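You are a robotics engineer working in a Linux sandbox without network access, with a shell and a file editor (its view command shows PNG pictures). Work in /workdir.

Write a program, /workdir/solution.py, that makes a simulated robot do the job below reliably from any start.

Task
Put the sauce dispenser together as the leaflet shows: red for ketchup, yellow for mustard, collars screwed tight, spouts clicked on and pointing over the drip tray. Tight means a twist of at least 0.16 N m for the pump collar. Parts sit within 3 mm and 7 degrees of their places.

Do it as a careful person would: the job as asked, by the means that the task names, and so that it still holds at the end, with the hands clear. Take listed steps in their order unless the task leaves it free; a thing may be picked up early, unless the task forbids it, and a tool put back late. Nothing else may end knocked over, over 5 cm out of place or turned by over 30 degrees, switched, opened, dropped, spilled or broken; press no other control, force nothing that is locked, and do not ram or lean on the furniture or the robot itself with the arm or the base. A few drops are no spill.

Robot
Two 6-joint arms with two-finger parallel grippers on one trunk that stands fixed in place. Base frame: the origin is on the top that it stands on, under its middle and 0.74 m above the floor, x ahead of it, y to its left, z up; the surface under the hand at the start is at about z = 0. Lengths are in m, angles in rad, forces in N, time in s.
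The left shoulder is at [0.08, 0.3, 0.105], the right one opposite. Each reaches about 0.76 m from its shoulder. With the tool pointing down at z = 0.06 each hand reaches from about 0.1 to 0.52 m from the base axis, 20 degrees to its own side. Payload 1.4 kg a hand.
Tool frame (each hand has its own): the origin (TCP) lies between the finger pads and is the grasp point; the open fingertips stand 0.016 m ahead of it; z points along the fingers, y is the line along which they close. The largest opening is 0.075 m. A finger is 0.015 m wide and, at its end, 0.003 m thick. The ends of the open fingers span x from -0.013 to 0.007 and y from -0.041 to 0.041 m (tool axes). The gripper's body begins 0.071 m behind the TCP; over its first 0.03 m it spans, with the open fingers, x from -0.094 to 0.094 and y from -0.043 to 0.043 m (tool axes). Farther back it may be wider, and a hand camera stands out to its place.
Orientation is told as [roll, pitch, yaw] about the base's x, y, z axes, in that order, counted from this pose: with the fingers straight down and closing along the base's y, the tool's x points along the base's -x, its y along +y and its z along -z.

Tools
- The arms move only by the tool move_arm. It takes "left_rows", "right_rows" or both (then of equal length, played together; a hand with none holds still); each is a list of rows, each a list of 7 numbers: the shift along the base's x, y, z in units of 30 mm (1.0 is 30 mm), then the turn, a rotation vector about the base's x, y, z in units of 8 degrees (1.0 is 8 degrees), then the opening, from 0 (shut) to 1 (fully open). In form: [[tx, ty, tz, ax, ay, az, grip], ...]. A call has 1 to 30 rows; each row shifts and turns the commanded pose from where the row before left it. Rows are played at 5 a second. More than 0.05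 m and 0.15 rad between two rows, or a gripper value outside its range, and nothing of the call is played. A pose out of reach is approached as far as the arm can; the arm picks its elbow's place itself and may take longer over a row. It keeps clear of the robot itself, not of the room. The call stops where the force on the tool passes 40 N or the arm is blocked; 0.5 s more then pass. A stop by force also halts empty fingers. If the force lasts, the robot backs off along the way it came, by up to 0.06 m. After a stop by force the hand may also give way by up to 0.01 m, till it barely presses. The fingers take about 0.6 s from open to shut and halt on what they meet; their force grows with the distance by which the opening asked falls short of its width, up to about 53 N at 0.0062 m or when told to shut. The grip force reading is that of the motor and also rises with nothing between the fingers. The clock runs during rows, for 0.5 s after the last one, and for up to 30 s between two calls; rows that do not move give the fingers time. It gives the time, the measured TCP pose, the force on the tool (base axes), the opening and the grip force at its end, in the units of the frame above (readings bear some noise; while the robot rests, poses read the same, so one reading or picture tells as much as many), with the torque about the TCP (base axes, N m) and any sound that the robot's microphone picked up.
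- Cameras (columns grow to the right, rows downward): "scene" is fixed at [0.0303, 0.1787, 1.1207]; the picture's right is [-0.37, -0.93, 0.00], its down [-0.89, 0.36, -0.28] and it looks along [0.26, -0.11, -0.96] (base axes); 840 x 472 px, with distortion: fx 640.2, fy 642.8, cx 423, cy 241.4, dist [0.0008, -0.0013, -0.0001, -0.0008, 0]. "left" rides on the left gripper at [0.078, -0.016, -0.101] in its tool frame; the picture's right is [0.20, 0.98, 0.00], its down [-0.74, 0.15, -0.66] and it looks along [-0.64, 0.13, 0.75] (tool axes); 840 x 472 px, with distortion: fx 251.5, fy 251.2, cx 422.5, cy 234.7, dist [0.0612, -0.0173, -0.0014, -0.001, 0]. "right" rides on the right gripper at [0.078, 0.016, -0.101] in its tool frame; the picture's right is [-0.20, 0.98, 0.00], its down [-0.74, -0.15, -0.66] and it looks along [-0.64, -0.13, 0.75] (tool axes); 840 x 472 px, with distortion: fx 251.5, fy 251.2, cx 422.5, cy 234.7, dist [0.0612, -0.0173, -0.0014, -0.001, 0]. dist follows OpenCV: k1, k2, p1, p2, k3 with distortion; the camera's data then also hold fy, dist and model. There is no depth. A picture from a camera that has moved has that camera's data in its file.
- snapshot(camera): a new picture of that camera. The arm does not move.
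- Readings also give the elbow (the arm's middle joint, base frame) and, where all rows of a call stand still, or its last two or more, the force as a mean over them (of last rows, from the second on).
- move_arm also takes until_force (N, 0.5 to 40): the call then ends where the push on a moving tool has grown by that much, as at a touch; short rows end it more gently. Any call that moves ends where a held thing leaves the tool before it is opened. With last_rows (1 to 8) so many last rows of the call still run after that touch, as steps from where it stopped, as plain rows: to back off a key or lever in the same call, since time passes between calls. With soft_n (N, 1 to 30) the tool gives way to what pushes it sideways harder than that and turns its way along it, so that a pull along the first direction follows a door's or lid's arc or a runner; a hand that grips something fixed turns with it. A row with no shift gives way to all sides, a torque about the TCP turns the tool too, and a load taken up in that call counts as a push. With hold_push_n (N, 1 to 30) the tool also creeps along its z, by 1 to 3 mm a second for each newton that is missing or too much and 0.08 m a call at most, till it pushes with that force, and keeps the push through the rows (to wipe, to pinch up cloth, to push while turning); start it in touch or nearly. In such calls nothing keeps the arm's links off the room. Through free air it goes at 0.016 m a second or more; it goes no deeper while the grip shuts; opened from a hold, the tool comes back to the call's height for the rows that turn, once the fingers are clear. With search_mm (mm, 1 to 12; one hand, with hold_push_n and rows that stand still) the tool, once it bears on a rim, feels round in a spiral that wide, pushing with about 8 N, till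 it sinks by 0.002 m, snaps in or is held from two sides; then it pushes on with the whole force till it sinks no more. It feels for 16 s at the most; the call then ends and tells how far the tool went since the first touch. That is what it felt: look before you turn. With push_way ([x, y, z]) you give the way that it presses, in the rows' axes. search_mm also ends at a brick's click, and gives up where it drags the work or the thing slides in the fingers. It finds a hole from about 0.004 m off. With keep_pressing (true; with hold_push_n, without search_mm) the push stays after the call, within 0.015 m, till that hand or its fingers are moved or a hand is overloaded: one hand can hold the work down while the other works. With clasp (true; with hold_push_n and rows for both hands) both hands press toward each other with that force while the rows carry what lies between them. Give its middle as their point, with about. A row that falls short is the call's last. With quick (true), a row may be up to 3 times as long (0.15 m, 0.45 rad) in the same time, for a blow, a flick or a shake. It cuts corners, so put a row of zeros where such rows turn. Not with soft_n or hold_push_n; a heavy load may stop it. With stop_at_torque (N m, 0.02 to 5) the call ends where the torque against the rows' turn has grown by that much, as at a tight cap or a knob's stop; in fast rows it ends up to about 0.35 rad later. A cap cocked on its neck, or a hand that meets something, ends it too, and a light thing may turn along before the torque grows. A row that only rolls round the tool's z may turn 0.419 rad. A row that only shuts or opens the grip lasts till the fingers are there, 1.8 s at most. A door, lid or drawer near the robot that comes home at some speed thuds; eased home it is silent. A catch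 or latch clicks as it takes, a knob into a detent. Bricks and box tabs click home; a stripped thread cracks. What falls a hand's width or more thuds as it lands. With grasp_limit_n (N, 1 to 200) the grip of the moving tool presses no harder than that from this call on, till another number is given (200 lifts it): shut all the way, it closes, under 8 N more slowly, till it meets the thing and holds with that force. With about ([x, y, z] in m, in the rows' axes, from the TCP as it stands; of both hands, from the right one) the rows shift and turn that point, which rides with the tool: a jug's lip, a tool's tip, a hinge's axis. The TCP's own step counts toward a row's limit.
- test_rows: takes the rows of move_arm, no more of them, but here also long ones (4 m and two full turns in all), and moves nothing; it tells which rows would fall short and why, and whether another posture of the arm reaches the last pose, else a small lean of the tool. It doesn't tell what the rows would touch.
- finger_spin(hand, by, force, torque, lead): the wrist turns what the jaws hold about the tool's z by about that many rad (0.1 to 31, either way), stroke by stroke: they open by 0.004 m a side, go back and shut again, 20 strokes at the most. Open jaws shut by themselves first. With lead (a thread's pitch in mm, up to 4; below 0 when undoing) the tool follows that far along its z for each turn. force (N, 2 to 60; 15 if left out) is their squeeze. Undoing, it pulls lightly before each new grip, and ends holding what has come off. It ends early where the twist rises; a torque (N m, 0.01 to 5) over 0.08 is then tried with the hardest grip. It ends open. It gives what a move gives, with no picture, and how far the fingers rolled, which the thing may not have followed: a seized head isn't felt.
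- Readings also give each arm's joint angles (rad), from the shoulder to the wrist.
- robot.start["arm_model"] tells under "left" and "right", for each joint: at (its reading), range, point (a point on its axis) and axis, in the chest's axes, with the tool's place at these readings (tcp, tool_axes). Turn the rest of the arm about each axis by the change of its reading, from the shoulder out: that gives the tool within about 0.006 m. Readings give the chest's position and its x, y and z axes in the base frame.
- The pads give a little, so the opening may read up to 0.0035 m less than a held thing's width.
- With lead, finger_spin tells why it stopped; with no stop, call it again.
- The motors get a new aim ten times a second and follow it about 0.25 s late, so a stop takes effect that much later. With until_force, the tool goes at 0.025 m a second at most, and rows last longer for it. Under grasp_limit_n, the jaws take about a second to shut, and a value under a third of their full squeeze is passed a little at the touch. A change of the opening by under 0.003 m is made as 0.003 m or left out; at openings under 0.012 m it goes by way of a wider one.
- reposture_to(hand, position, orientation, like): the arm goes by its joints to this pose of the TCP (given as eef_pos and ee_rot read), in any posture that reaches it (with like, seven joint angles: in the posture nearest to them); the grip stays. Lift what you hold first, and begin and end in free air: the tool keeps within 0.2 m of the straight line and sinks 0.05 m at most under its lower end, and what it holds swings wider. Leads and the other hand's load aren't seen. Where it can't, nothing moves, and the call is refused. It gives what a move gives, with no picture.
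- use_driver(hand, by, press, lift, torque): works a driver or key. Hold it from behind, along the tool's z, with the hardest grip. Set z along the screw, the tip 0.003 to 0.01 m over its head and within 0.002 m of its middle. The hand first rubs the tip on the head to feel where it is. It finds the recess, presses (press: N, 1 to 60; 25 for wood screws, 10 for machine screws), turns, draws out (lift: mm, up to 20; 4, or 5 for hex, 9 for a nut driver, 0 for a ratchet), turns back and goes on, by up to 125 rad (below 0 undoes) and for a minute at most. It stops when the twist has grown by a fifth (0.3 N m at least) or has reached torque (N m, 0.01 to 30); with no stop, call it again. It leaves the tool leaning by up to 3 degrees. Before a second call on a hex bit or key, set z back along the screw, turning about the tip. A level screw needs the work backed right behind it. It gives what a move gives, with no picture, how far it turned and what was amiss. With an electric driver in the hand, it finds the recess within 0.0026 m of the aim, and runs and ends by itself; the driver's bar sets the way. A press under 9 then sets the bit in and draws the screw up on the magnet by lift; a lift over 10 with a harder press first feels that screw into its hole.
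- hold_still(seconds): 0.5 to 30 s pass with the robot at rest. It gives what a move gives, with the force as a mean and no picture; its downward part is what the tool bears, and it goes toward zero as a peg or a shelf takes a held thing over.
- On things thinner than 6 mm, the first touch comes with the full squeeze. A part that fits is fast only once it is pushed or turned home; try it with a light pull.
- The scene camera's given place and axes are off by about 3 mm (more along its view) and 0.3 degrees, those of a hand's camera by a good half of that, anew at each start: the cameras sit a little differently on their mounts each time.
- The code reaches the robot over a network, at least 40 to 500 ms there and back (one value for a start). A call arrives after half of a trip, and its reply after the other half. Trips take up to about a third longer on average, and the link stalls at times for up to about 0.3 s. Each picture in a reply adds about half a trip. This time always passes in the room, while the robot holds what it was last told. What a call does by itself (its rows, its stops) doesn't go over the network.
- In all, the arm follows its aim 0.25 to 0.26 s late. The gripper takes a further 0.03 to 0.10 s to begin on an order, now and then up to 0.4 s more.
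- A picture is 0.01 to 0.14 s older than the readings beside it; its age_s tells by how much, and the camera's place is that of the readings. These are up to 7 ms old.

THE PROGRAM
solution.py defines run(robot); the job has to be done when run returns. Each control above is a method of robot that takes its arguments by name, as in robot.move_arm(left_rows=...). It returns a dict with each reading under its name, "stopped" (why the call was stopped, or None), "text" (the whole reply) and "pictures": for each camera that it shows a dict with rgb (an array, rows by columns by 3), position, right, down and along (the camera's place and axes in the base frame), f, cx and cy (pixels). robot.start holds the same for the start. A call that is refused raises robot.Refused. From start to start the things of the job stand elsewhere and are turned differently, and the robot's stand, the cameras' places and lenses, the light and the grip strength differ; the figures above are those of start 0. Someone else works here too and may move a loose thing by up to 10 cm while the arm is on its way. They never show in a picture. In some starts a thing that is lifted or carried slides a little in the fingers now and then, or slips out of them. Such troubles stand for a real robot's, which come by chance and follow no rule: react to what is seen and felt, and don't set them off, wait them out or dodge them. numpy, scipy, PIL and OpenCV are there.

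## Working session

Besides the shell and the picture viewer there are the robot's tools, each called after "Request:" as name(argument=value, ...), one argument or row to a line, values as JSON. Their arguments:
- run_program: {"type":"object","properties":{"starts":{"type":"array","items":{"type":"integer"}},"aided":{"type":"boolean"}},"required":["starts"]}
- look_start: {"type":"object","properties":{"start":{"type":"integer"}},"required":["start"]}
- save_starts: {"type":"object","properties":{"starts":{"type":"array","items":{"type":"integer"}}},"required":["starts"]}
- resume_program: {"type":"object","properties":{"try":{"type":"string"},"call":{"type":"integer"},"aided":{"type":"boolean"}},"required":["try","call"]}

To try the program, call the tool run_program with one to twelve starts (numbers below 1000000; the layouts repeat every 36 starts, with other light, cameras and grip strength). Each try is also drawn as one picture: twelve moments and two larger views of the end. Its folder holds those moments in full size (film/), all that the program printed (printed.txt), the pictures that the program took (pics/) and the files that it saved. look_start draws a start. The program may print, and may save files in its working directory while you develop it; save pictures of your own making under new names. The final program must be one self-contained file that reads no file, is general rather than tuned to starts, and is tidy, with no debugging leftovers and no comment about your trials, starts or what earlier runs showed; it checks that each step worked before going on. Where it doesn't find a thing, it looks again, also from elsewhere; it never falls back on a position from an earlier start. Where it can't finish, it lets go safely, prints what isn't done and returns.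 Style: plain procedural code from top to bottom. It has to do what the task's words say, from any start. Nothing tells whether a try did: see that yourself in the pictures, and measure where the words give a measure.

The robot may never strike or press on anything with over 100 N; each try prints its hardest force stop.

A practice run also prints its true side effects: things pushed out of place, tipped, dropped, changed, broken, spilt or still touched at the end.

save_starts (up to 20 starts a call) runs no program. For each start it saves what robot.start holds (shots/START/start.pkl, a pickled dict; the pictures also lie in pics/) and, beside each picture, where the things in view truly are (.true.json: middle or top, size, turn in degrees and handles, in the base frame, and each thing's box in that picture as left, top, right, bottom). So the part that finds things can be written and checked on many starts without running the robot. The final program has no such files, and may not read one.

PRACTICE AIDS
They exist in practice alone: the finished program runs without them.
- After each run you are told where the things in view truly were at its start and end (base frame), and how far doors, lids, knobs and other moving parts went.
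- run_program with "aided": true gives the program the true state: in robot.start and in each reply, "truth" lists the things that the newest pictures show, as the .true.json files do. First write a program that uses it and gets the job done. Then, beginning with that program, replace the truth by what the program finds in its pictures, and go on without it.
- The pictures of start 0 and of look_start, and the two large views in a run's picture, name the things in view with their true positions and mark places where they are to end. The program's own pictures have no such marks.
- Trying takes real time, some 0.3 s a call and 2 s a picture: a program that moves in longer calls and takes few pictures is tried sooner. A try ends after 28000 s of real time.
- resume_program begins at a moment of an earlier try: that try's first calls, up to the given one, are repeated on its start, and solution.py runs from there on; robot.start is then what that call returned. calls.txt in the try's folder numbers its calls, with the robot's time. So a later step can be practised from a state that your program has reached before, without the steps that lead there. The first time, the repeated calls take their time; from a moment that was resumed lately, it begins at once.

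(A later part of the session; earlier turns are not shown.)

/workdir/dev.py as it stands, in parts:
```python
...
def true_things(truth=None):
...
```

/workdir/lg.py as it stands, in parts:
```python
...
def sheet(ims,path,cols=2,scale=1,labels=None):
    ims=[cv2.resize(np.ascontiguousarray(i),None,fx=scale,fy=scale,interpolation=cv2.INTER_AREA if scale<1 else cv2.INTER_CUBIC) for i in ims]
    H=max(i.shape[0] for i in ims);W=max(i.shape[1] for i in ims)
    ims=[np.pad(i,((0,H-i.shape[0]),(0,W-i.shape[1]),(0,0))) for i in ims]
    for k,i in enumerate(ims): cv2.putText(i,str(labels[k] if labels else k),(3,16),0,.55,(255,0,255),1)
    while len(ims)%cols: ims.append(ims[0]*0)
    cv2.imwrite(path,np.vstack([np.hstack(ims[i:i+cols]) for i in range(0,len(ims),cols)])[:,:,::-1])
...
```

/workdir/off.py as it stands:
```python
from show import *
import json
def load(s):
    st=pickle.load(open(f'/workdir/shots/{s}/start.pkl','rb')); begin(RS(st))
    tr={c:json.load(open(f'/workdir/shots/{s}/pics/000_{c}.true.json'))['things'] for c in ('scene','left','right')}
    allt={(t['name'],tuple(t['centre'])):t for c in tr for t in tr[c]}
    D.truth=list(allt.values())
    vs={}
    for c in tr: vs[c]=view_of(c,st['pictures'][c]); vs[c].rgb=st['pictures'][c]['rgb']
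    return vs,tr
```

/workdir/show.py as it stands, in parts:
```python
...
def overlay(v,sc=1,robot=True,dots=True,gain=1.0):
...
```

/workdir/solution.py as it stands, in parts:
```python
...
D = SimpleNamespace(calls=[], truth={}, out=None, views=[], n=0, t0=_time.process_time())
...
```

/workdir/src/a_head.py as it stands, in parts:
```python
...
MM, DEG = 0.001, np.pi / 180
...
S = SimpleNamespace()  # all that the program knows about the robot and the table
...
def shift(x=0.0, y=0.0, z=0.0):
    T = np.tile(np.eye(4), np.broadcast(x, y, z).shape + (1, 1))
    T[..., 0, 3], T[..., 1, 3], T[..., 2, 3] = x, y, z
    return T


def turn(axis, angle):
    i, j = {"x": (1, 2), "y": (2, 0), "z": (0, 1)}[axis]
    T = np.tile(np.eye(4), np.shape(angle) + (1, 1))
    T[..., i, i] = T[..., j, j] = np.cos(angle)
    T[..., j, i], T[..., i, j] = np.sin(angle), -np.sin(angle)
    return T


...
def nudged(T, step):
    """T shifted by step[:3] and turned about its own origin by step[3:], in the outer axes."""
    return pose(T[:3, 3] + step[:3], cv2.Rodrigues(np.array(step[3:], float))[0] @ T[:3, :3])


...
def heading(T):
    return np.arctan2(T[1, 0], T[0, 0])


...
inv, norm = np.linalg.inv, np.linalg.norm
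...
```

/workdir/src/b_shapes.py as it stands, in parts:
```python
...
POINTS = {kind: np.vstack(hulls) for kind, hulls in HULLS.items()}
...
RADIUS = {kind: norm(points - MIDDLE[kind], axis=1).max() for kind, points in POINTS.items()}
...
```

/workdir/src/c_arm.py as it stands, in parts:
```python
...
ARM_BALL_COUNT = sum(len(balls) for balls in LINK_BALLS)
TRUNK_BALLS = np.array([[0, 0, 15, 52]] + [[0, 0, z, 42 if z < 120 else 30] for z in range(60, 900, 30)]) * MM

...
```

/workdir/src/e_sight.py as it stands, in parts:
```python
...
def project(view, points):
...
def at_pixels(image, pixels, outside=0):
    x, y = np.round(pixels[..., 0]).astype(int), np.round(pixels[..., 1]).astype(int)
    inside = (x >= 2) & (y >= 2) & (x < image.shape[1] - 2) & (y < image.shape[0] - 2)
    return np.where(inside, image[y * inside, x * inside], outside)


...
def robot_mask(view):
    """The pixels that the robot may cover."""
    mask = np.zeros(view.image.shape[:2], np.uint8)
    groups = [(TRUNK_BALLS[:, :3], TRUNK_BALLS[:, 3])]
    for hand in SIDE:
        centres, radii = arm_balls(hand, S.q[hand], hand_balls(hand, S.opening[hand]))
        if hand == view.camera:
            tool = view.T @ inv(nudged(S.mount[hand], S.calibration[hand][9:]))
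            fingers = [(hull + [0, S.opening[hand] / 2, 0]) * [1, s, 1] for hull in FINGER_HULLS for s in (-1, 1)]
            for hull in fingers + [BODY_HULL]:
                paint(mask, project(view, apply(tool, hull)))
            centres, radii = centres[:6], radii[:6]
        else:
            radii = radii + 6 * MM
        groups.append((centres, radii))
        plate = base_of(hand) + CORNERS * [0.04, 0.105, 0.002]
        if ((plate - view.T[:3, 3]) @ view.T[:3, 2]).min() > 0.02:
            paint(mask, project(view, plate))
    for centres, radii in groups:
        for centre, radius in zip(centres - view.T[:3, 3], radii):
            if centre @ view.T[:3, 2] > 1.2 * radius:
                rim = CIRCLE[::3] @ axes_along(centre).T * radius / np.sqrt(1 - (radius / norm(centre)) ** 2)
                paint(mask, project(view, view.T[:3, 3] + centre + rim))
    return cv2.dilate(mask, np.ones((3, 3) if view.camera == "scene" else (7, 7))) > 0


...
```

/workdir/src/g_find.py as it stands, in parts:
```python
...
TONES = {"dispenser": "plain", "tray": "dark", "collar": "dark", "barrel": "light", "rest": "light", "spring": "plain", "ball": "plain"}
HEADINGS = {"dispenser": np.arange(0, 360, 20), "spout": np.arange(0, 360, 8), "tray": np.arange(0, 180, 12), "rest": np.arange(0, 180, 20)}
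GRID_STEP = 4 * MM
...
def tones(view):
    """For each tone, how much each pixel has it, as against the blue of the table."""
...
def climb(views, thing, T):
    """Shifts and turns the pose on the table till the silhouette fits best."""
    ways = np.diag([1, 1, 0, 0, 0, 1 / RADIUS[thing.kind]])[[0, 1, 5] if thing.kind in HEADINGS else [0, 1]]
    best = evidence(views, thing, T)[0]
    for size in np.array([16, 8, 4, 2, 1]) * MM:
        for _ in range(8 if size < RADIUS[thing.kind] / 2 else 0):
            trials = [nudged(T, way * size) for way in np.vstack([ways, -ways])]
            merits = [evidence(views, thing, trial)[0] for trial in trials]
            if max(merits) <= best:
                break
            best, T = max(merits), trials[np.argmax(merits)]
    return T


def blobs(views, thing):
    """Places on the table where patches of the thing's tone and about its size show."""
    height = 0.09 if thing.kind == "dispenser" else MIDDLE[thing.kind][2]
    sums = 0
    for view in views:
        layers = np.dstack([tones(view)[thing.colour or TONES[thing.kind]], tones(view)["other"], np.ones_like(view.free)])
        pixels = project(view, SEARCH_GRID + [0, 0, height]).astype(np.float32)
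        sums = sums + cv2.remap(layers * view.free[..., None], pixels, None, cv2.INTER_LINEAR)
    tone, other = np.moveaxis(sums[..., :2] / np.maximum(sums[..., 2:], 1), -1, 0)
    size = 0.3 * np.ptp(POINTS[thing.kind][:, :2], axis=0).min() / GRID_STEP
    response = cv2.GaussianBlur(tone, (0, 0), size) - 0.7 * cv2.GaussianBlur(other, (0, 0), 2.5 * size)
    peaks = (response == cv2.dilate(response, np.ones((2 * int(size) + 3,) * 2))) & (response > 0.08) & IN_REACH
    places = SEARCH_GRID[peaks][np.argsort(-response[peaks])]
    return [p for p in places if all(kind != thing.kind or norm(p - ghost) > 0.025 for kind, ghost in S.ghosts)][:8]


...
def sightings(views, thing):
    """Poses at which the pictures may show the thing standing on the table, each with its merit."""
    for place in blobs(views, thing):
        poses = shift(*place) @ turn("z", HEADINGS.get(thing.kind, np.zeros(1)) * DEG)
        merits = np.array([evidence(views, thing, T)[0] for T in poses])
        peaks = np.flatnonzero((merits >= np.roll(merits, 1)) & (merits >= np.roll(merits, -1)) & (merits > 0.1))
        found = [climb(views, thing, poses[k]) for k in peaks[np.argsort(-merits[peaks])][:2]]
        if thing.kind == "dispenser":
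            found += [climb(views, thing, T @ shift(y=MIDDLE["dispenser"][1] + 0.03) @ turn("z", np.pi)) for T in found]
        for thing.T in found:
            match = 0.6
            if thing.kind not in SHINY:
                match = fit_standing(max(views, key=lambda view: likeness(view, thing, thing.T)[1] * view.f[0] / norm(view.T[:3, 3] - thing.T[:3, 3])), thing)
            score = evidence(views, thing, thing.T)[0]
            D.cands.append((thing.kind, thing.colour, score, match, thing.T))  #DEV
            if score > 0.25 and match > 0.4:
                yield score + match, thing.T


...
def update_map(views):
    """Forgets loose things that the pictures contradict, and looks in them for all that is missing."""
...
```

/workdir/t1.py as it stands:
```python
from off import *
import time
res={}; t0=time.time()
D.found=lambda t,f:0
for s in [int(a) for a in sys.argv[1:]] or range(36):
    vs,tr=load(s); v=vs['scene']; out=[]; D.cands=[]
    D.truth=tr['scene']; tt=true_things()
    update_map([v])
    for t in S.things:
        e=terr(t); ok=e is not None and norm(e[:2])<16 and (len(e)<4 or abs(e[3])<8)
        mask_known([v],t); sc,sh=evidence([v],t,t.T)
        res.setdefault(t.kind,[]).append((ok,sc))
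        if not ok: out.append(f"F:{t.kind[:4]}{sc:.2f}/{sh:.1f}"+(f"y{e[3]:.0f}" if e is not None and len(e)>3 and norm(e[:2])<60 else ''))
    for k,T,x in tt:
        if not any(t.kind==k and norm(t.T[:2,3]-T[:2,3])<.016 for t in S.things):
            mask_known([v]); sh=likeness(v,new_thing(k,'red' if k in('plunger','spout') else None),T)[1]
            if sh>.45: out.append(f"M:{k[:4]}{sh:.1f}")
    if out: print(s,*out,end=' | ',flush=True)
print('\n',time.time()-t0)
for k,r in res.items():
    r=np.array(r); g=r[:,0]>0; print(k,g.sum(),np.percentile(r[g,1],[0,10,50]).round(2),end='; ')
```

View /workdir/v/a.png

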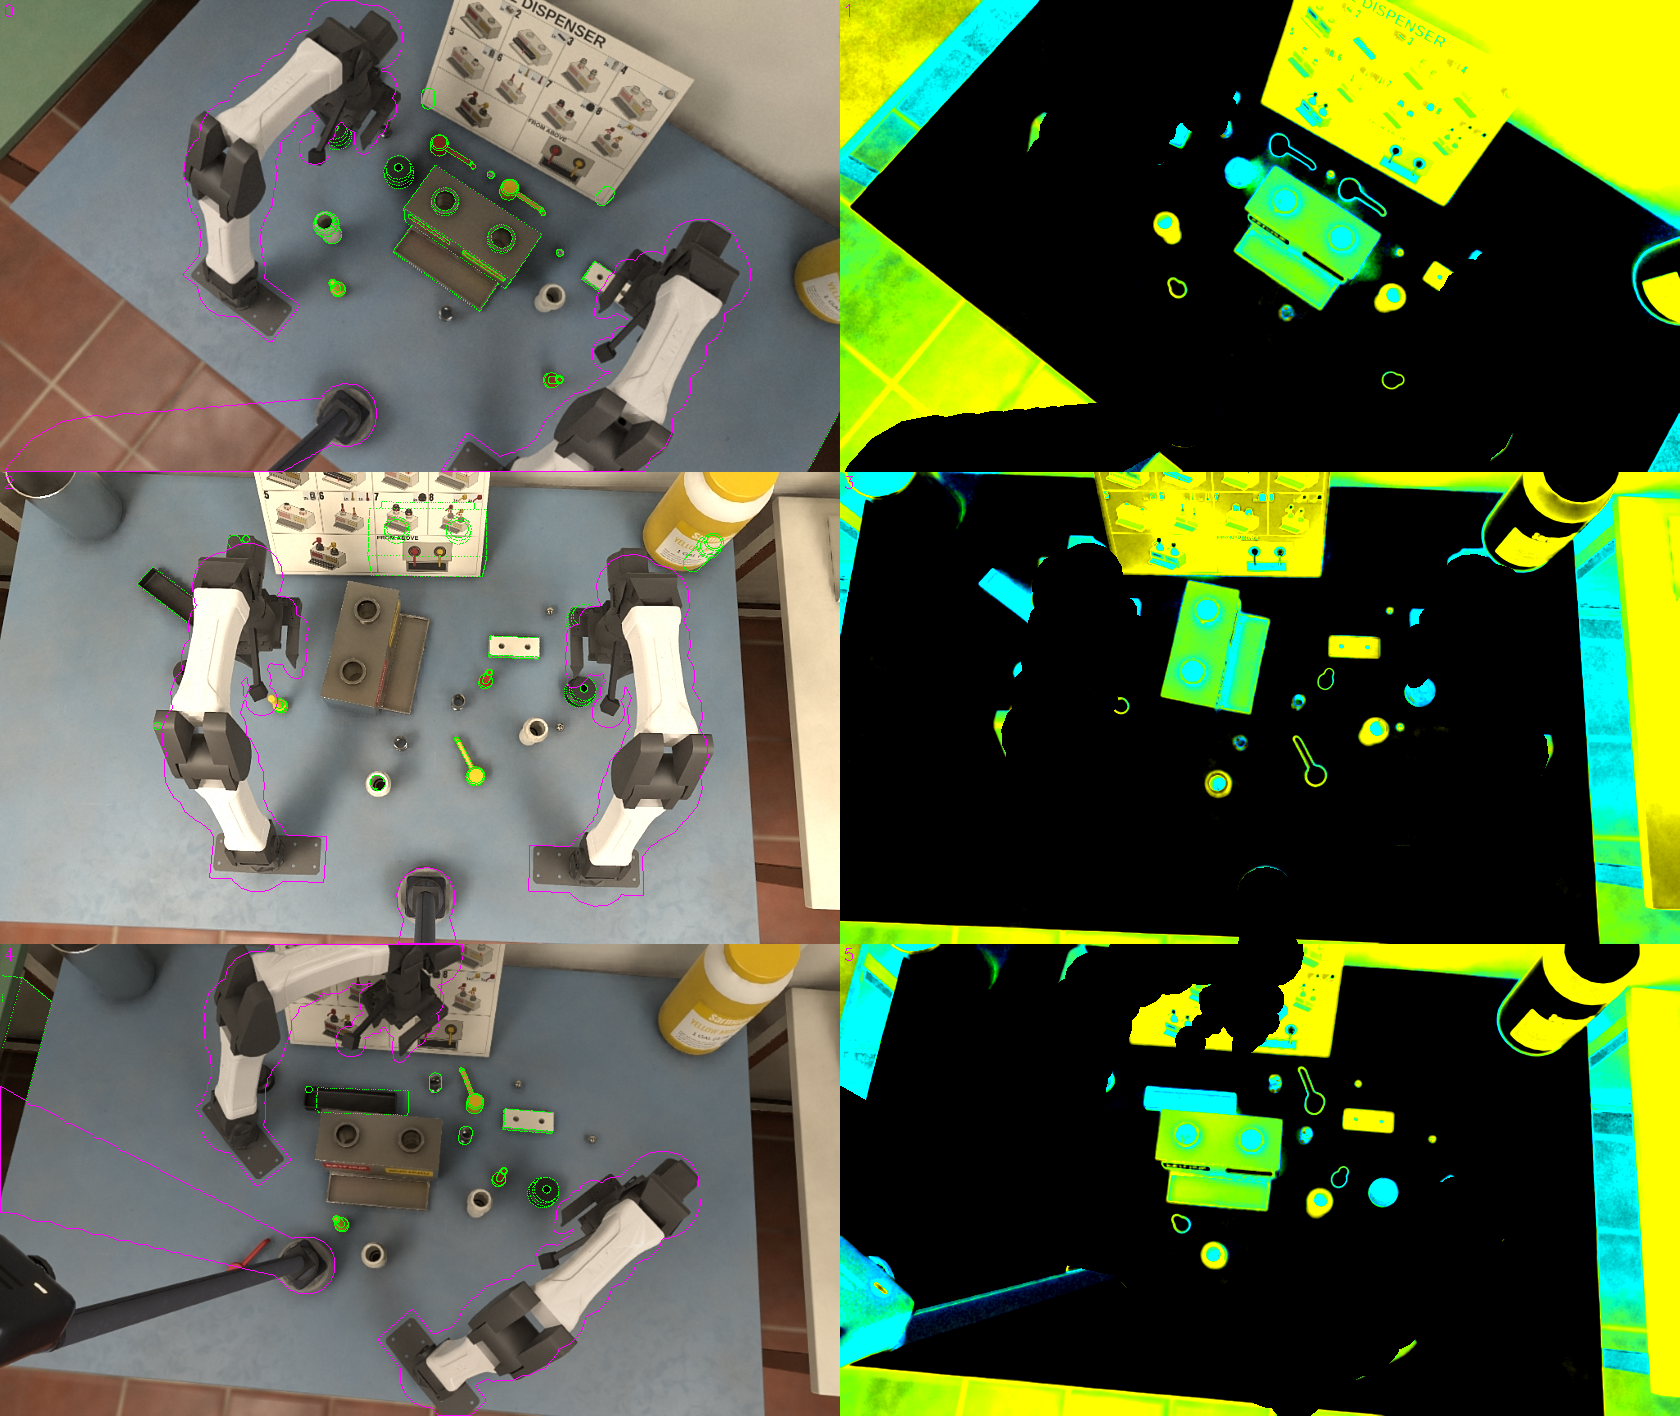

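```bash
cd /workdir && cat > t.py <<'E'
from off import *
# pole lean: darkness along candidate lines
vs=[load(s)[0]['scene'] for s in range(0,36,2)]
best=[]
for lean in range(-30,11,2):
  for z0 in (0,.05,.1,.15):
    tot=[]
    for v in vs:
        z=np.arange(.15,.6,.01); P=np.c_[np.tan(lean*DEG)*(z-z0),0*z,z]
        b=at_pixels(v.image.mean(2),project(v,P),-1); tot+=list(b[b>=0]>62)
    best.append((np.mean(tot),lean,z0))
print(sorted(best)[:5]); print(np.array([v.T[:3,3] for v in vs]).round(2)[:6])
E
python3 t.py
python3 - <<'E'
p='/workdir/src/g_find.py'; s=open(p).read()
a=s.index('    tone, other = np.moveaxis(sums'); b=s.index('    peaks = (response ==')
s=s[:a]+'''    tone, other = np.moveaxis(sums[..., :2] / np.maximum(sums[..., 2:], 1), -1, 0)
    width = np.ptp(POINTS[thing.kind][:, :2], axis=0).min() / GRID_STEP
    too_wide = cv2.morphologyEx(np.where(sums[..., 2] < 0.9, 1, other), cv2.MORPH_OPEN, np.ones((int(0.75 * width) * 2 + 5,) * 2))
    size = 0.3 * width
    response = cv2.GaussianBlur(tone * (1 - too_wide), (0, 0), size) - 0.7 * cv2.GaussianBlur(other, (0, 0), 2.5 * size)
'''+s[b:].replace('for kind, ghost in S.ghosts)][:8]','for kind, ghost in S.ghosts)][:10]')
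open(p,'w').write(s)
p='/workdir/src/e_sight.py'; s=open(p).read()
s=s.replace("            radii = radii + 6 * MM\n","            radii = radii + np.where(np.arange(len(radii)) < ARM_BALL_COUNT, 15, 8) * MM\n")
open(p,'w').write(s)
E
```

```text
[(np.float64(0.06903353057199212), -18, 0.1), (np.float64(0.1217564870259481), -22, 0.15), (np.float64(0.1252408477842004), -20, 0.15), (np.float64(0.13855421686746988), -16, 0.05), (np.float64(0.1958568738229755), -16, 0.1)]
[[ 0.03  0.18  1.12]
 [-0.06  0.39  1.16]
 [ 0.03  0.29  1.1 ]
 [ 0.07 -0.04  1.11]
 [-0.04  0.37  1.4 ]
 [ 0.05 -0.02  1.14]]
```

```bash
cd /workdir && python3 - <<'E'
p='/workdir/src/c_arm.py'; s=open(p).read()
s=s.replace("[[0, 0, z, 42 if z < 120 else 30] for z in range(60, 900, 30)]","[[min(0, (100 - z) * 0.325), 0, z, 42 if z < 120 else 30] for z in range(60, 900, 30)]")
open(p,'w').write(s)
E
python3 t1.py
```

```text
0 F:tray0.34/0.3 F:spou0.52/0.6y11 F:spou0.44/0.6y12 | 1 F:rest0.41/0.8 | 2 F:disp0.48/0.5y-82 F:rest0.68/1.0 | 3 F:spou0.55/0.7y27 F:rest0.49/0.9y0 F:spri0.40/0.5 M:plun1.0 | 4 F:plun0.24/0.5 F:ball0.29/0.3 M:ball1.0 | 6 F:tray0.37/0.8 F:coll0.47/0.7 | 7 F:spou0.26/1.0 F:rest0.25/0.2 F:coll0.40/0.8 F:barr0.41/0.5 F:barr0.34/1.0 F:ball0.40/1.0 | 8 F:tray0.39/1.0y-1 F:plun0.28/1.0 F:spri0.34/1.0 M:spri1.0 | 9 F:disp0.47/1.0y-89 F:tray0.33/0.6y0 F:rest0.40/0.5y1 | 10 M:plun0.6 | 11 F:tray0.35/0.5y-0 M:plun0.6 | 12 F:tray0.42/0.8 F:spri0.36/0.3 | 13 F:tray0.31/1.0y-0 F:spri0.32/1.0 | 14 F:tray0.45/0.9 | 15 F:spri0.54/0.8 F:ball0.39/0.4 | 16 F:tray0.30/0.7 | 19 F:spri0.42/0.3 F:ball0.41/1.0 M:spri0.6 | 20 F:ball0.27/1.0 M:tray0.6 M:ball0.7 | 21 F:tray0.38/0.8 | 22 F:rest0.34/1.0 F:ball0.37/0.6 | 23 F:spou0.40/0.3y91 F:rest0.30/1.0 F:coll0.40/0.3 F:ball0.32/0.4 | 24 F:tray0.34/0.8 | 25 F:tray0.53/0.8y-0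 F:plun0.28/1.0 F:coll0.46/0.5 F:spri0.32/1.0 M:plun0.7 | 26 F:tray0.51/0.7y-0 F:spou0.34/0.8y54 | 27 F:disp0.30/0.3 F:tray0.39/0.9 F:spri0.34/1.0 M:disp1.0 M:barr0.5 M:spri1.0 | 28 F:disp0.32/0.2 M:disp1.0 | 29 F:tray0.52/1.0y-0 F:ball0.33/0.7 | 31 F:tray0.38/0.7y1 | 32 F:tray0.51/0.8y0 F:coll0.53/0.9 F:spri0.29/0.2 M:ball0.9 | 33 F:disp0.27/0.2 F:tray0.29/1.0 M:disp1.0 M:tray1.0 | 34 F:tray0.38/1.0 | 
 67.96243143081665
dispenser 29 [0.51 0.57 0.64]; tray 10 [0.56 0.59 0.62]; plunger 50 [0.37 0.4  0.48]; spout 48 [0.34 0.4  0.47]; rest 28 [0.35 0.54 0.67]; collar 52 [0.27 0.52 0.62]; barrel 52 [0.32 0.43 0.55]; spring 59 [0.29 0.37 0.49]; ball 63 [0.3  0.57 0.64]; 
```

```bash
cd /workdir && cat > t2.py <<'E'
from off import *
D.found=lambda t,f:0
ims=[]
for a in sys.argv[1:]:
    s,kind=a.split(':'); vs,tr=load(int(s)); v=vs['scene']; D.truth=tr['scene']; D.cands=[]; update_map([v]); tn=tones(v)
    T=[T for k,T,_ in true_things() if k==kind][0]
    print(a,'true',T[:2,3],round(heading(T)/DEG),[(round(c[2],2),round(c[3],2),c[4][:2,3].round(2).tolist(),round(heading(c[4])/DEG)) for c in D.cands if c[0]==kind and norm(c[4][:2,3]-T[:2,3])<.15][:5])
    u=project(v,T[:3,3]).astype(int); w=np.s_[max(u[1]-100,0):max(u[1]-100,0)+200,max(u[0]-100,0):max(u[0]-100,0)+200]
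    for im in (overlay(v,1,gain=1.3),(np.dstack([tn['light'],tn['plain'],tn['dark']])*255*~v.robot[...,None]).astype(np.uint8)):
        ims.append(cv2.resize(im[w],(330,330)))
sheet(ims,'/workdir/v/a.png',4,1)
E
python3 t2.py 8:tray 13:tray 29:tray 33:tray 27:dispenser 28:dispenser 33:dispenser 9:dispenser
```

```text
8:tray true [0.59 0.48] -167 [(np.float64(0.39), np.float64(0.57), [0.65, 0.5], 12), (np.float64(0.12), np.float64(0.18), [0.66, 0.49], 102), (np.float64(0.39), np.float64(0.63), [0.53, 0.47], 12)]
13:tray true [0.562 0.437] -156 [(np.float64(0.32), np.float64(0.61), [0.62, 0.46], 24), (np.float64(0.13), np.float64(0.14), [0.63, 0.47], 114), (np.float64(0.31), np.float64(0.63), [0.51, 0.42], 24)]
29:tray true [0.515 0.195] 71 [(np.float64(0.48), np.float64(0.79), [0.54, 0.25], 71), (np.float64(0.52), np.float64(0.75), [0.51, 0.16], 70)]
33:tray true [0.271 0.208] 136 [(np.float64(0.28), np.float64(0.34), [0.22, 0.26], 135), (np.float64(0.1), np.float64(0.23), [0.23, 0.26], 13)]
27:dispenser true [0.447 0.107] -9 [(np.float64(0.4), np.float64(0.29), [0.43, 0.11], -83), (np.float64(0.4), np.float64(0.25), [0.44, 0.11], 86), (np.float64(0.36), np.float64(0.35), [0.46, 0.12], 118), (np.float64(0.45), np.float64(0.36), [0.44, 0.11], -99)]
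28:dispenser true [ 0.433 -0.003] -156 [(np.float64(0.43), np.float64(0.38), [0.43, -0.03], -68), (np.float64(0.41), np.float64(0.31), [0.42, -0.0], -125), (np.float64(0.36), np.float64(0.3), [0.44, -0.0], 94), (np.float64(0.33), np.float64(0.33), [0.44, -0.03], 50)]
33:dispenser true [0.232 0.063] -45 [(np.float64(0.39), np.float64(0.28), [0.24, 0.08], 42), (np.float64(0.31), np.float64(0.29), [0.24, 0.06], 178), (np.float64(0.41), np.float64(0.31), [0.21, 0.11], -131), (np.float64(0.37), np.float64(0.33), [0.23, 0.04], -20)]
9:dispenser true [0.344 0.056] 14 [(np.float64(0.47), np.float64(0.44), [0.33, 0.06], -75), (np.float64(0.39), np.float64(0.37), [0.32, 0.06], -44), (np.float64(0.3), np.float64(0.35), [0.37, 0.06], 114), (np.float64(0.36), np.float64(0.43), [0.34, 0.07], 139)]
```

View /workdir/v/a.png

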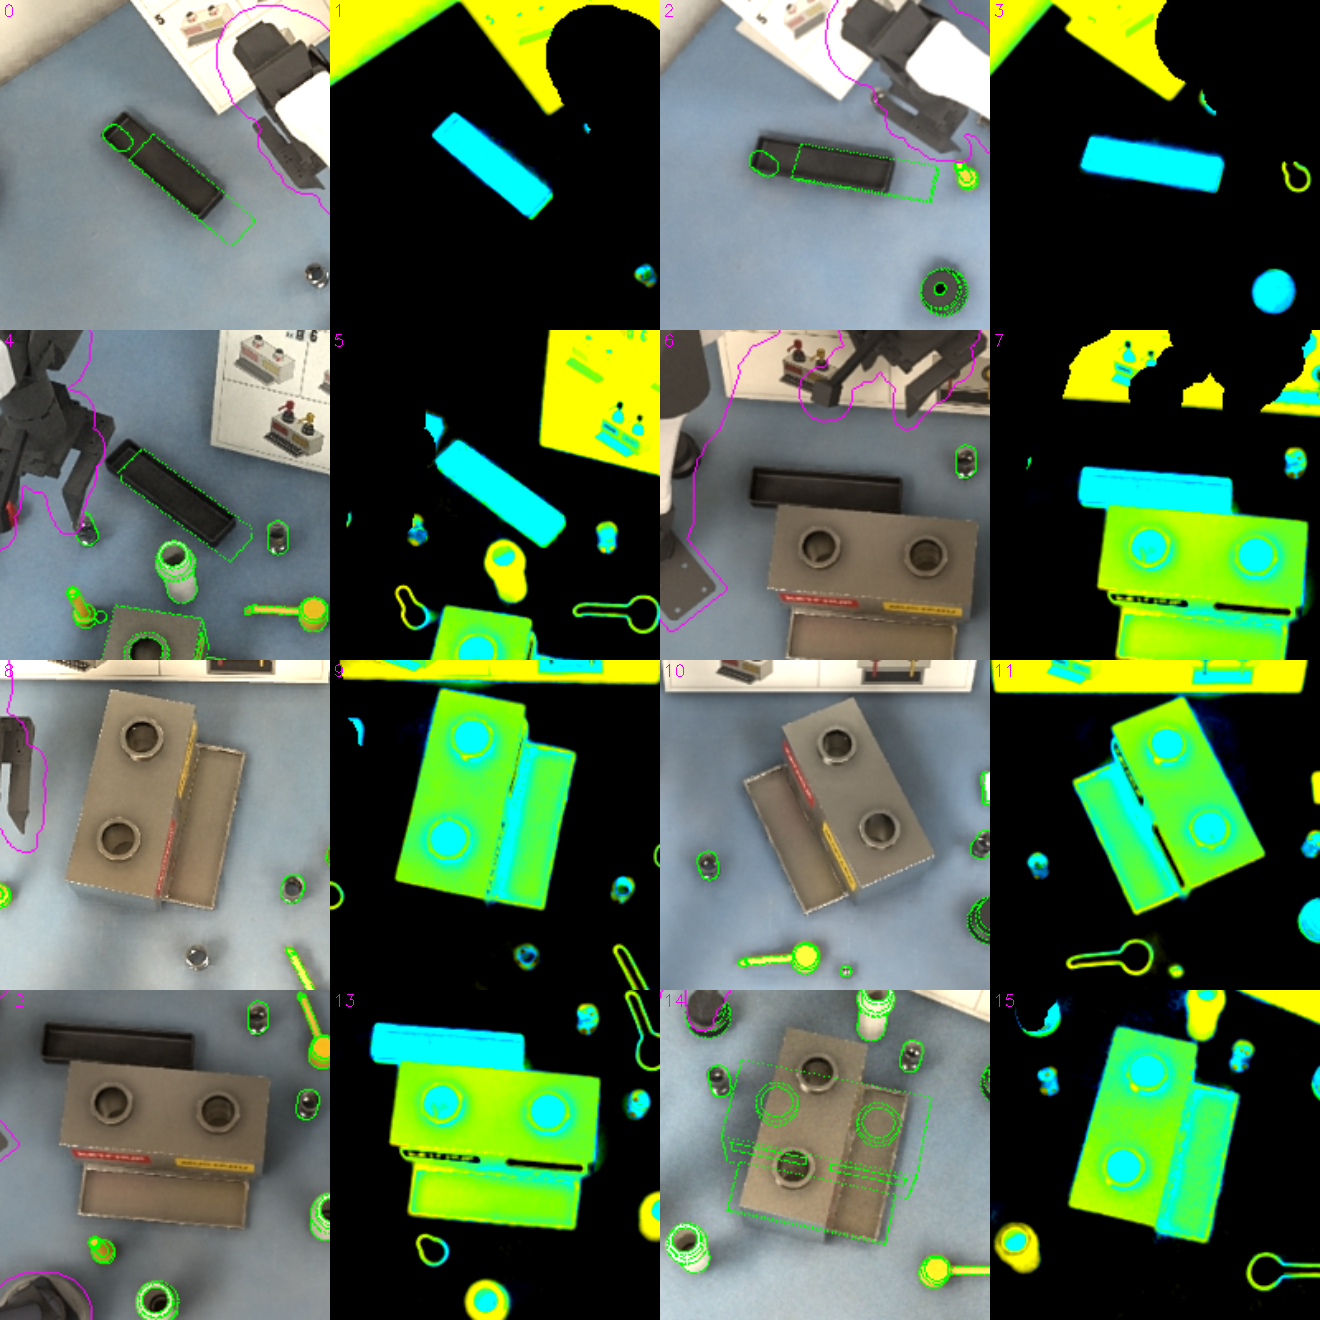

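```bash
cd /workdir && python3 - <<'E'
p='/workdir/src/g_find.py'; s=open(p).read()
s=s.replace('''    ways = np.diag([1, 1, 0, 0, 0, 1 / RADIUS[thing.kind]])[[0, 1, 5] if thing.kind in HEADINGS else [0, 1]]
''','').replace('''            trials = [nudged(T, way * size) for way in np.vstack([ways, -ways])]
''','''            steps = np.array([-size, size])
            trials = [*T @ shift(x=steps), *T @ shift(y=steps)]
            if thing.kind in HEADINGS:
                trials += [*T @ turn("z", steps / RADIUS[thing.kind])]
''')
a=s.index('        peaks = np.flatnonzero'); b=s.index('            match = 0.6')
s=s[:a]+'''        peaks = np.flatnonzero((merits >= np.roll(merits, 1)) & (merits >= np.roll(merits, -1)) & (merits > 0.1))
        starts = poses if thing.kind == "dispenser" and merits.max() > 0.15 else poses[peaks[np.argsort(-merits[peaks])][:2]]
        for start in starts:
            thing.T = climb(views, thing, start)
'''+s[b:]
s=s.replace('"dispenser": np.arange(0, 360, 20)','"dispenser": np.arange(0, 360, 30)')
open(p,'w').write(s)
E
python3 t1.py
```

```text
0 F:tray0.35/0.3 F:spou0.52/0.6y-15 F:spou0.44/0.6y11 | 1 F:rest0.41/0.9 | 2 F:rest0.68/1.0 | 3 F:spou0.55/0.7y28 M:plun1.0 | 4 F:plun0.24/0.5 F:ball0.29/0.3 M:ball1.0 | 5 F:tray0.34/0.4 | 6 F:tray0.37/0.8 F:coll0.47/0.7 | 7 F:tray0.29/0.7 F:spou0.26/1.0 F:rest0.25/0.2 F:coll0.40/0.8 F:barr0.41/0.5 F:ball0.40/1.0 | 8 F:plun0.28/1.0 | 10 M:plun0.6 | 11 M:plun0.6 | 12 F:tray0.43/0.8 F:spri0.36/0.3 | 13 F:disp0.49/0.6y1 F:spou0.38/0.7y-120 F:spri0.33/0.8 F:spri0.27/0.8 | 15 F:spri0.54/0.8 F:ball0.39/0.4 | 19 F:spri0.42/0.3 F:ball0.41/1.0 M:spri0.6 | 20 F:ball0.27/1.0 M:tray0.6 M:ball0.7 | 21 F:tray0.38/0.8 F:rest0.53/0.7y-0 F:spri0.41/1.0 M:spri1.0 | 22 F:rest0.35/1.0 F:ball0.37/0.6 | 23 F:spou0.41/0.3y-36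 F:rest0.36/1.0 F:coll0.40/0.3 F:ball0.32/0.4 | 25 F:plun0.28/1.0 F:spri0.32/1.0 M:plun0.7 | 26 F:spou0.34/0.8y54 | 27 F:spri0.34/1.0 M:barr0.5 M:spri1.0 | 29 F:rest0.35/1.0 F:barr0.30/0.4 F:ball0.33/0.7 | 32 M:ball0.9 | 
 125.05167818069458
dispenser 34 [0.43 0.56 0.64]; tray 25 [0.48 0.51 0.63]; plunger 50 [0.37 0.4  0.48]; spout 47 [0.34 0.4  0.47]; rest 28 [0.47 0.55 0.67]; collar 51 [0.27 0.52 0.62]; barrel 52 [0.32 0.43 0.54]; spring 58 [0.29 0.33 0.49]; ball 63 [0.3  0.57 0.64]; 
```

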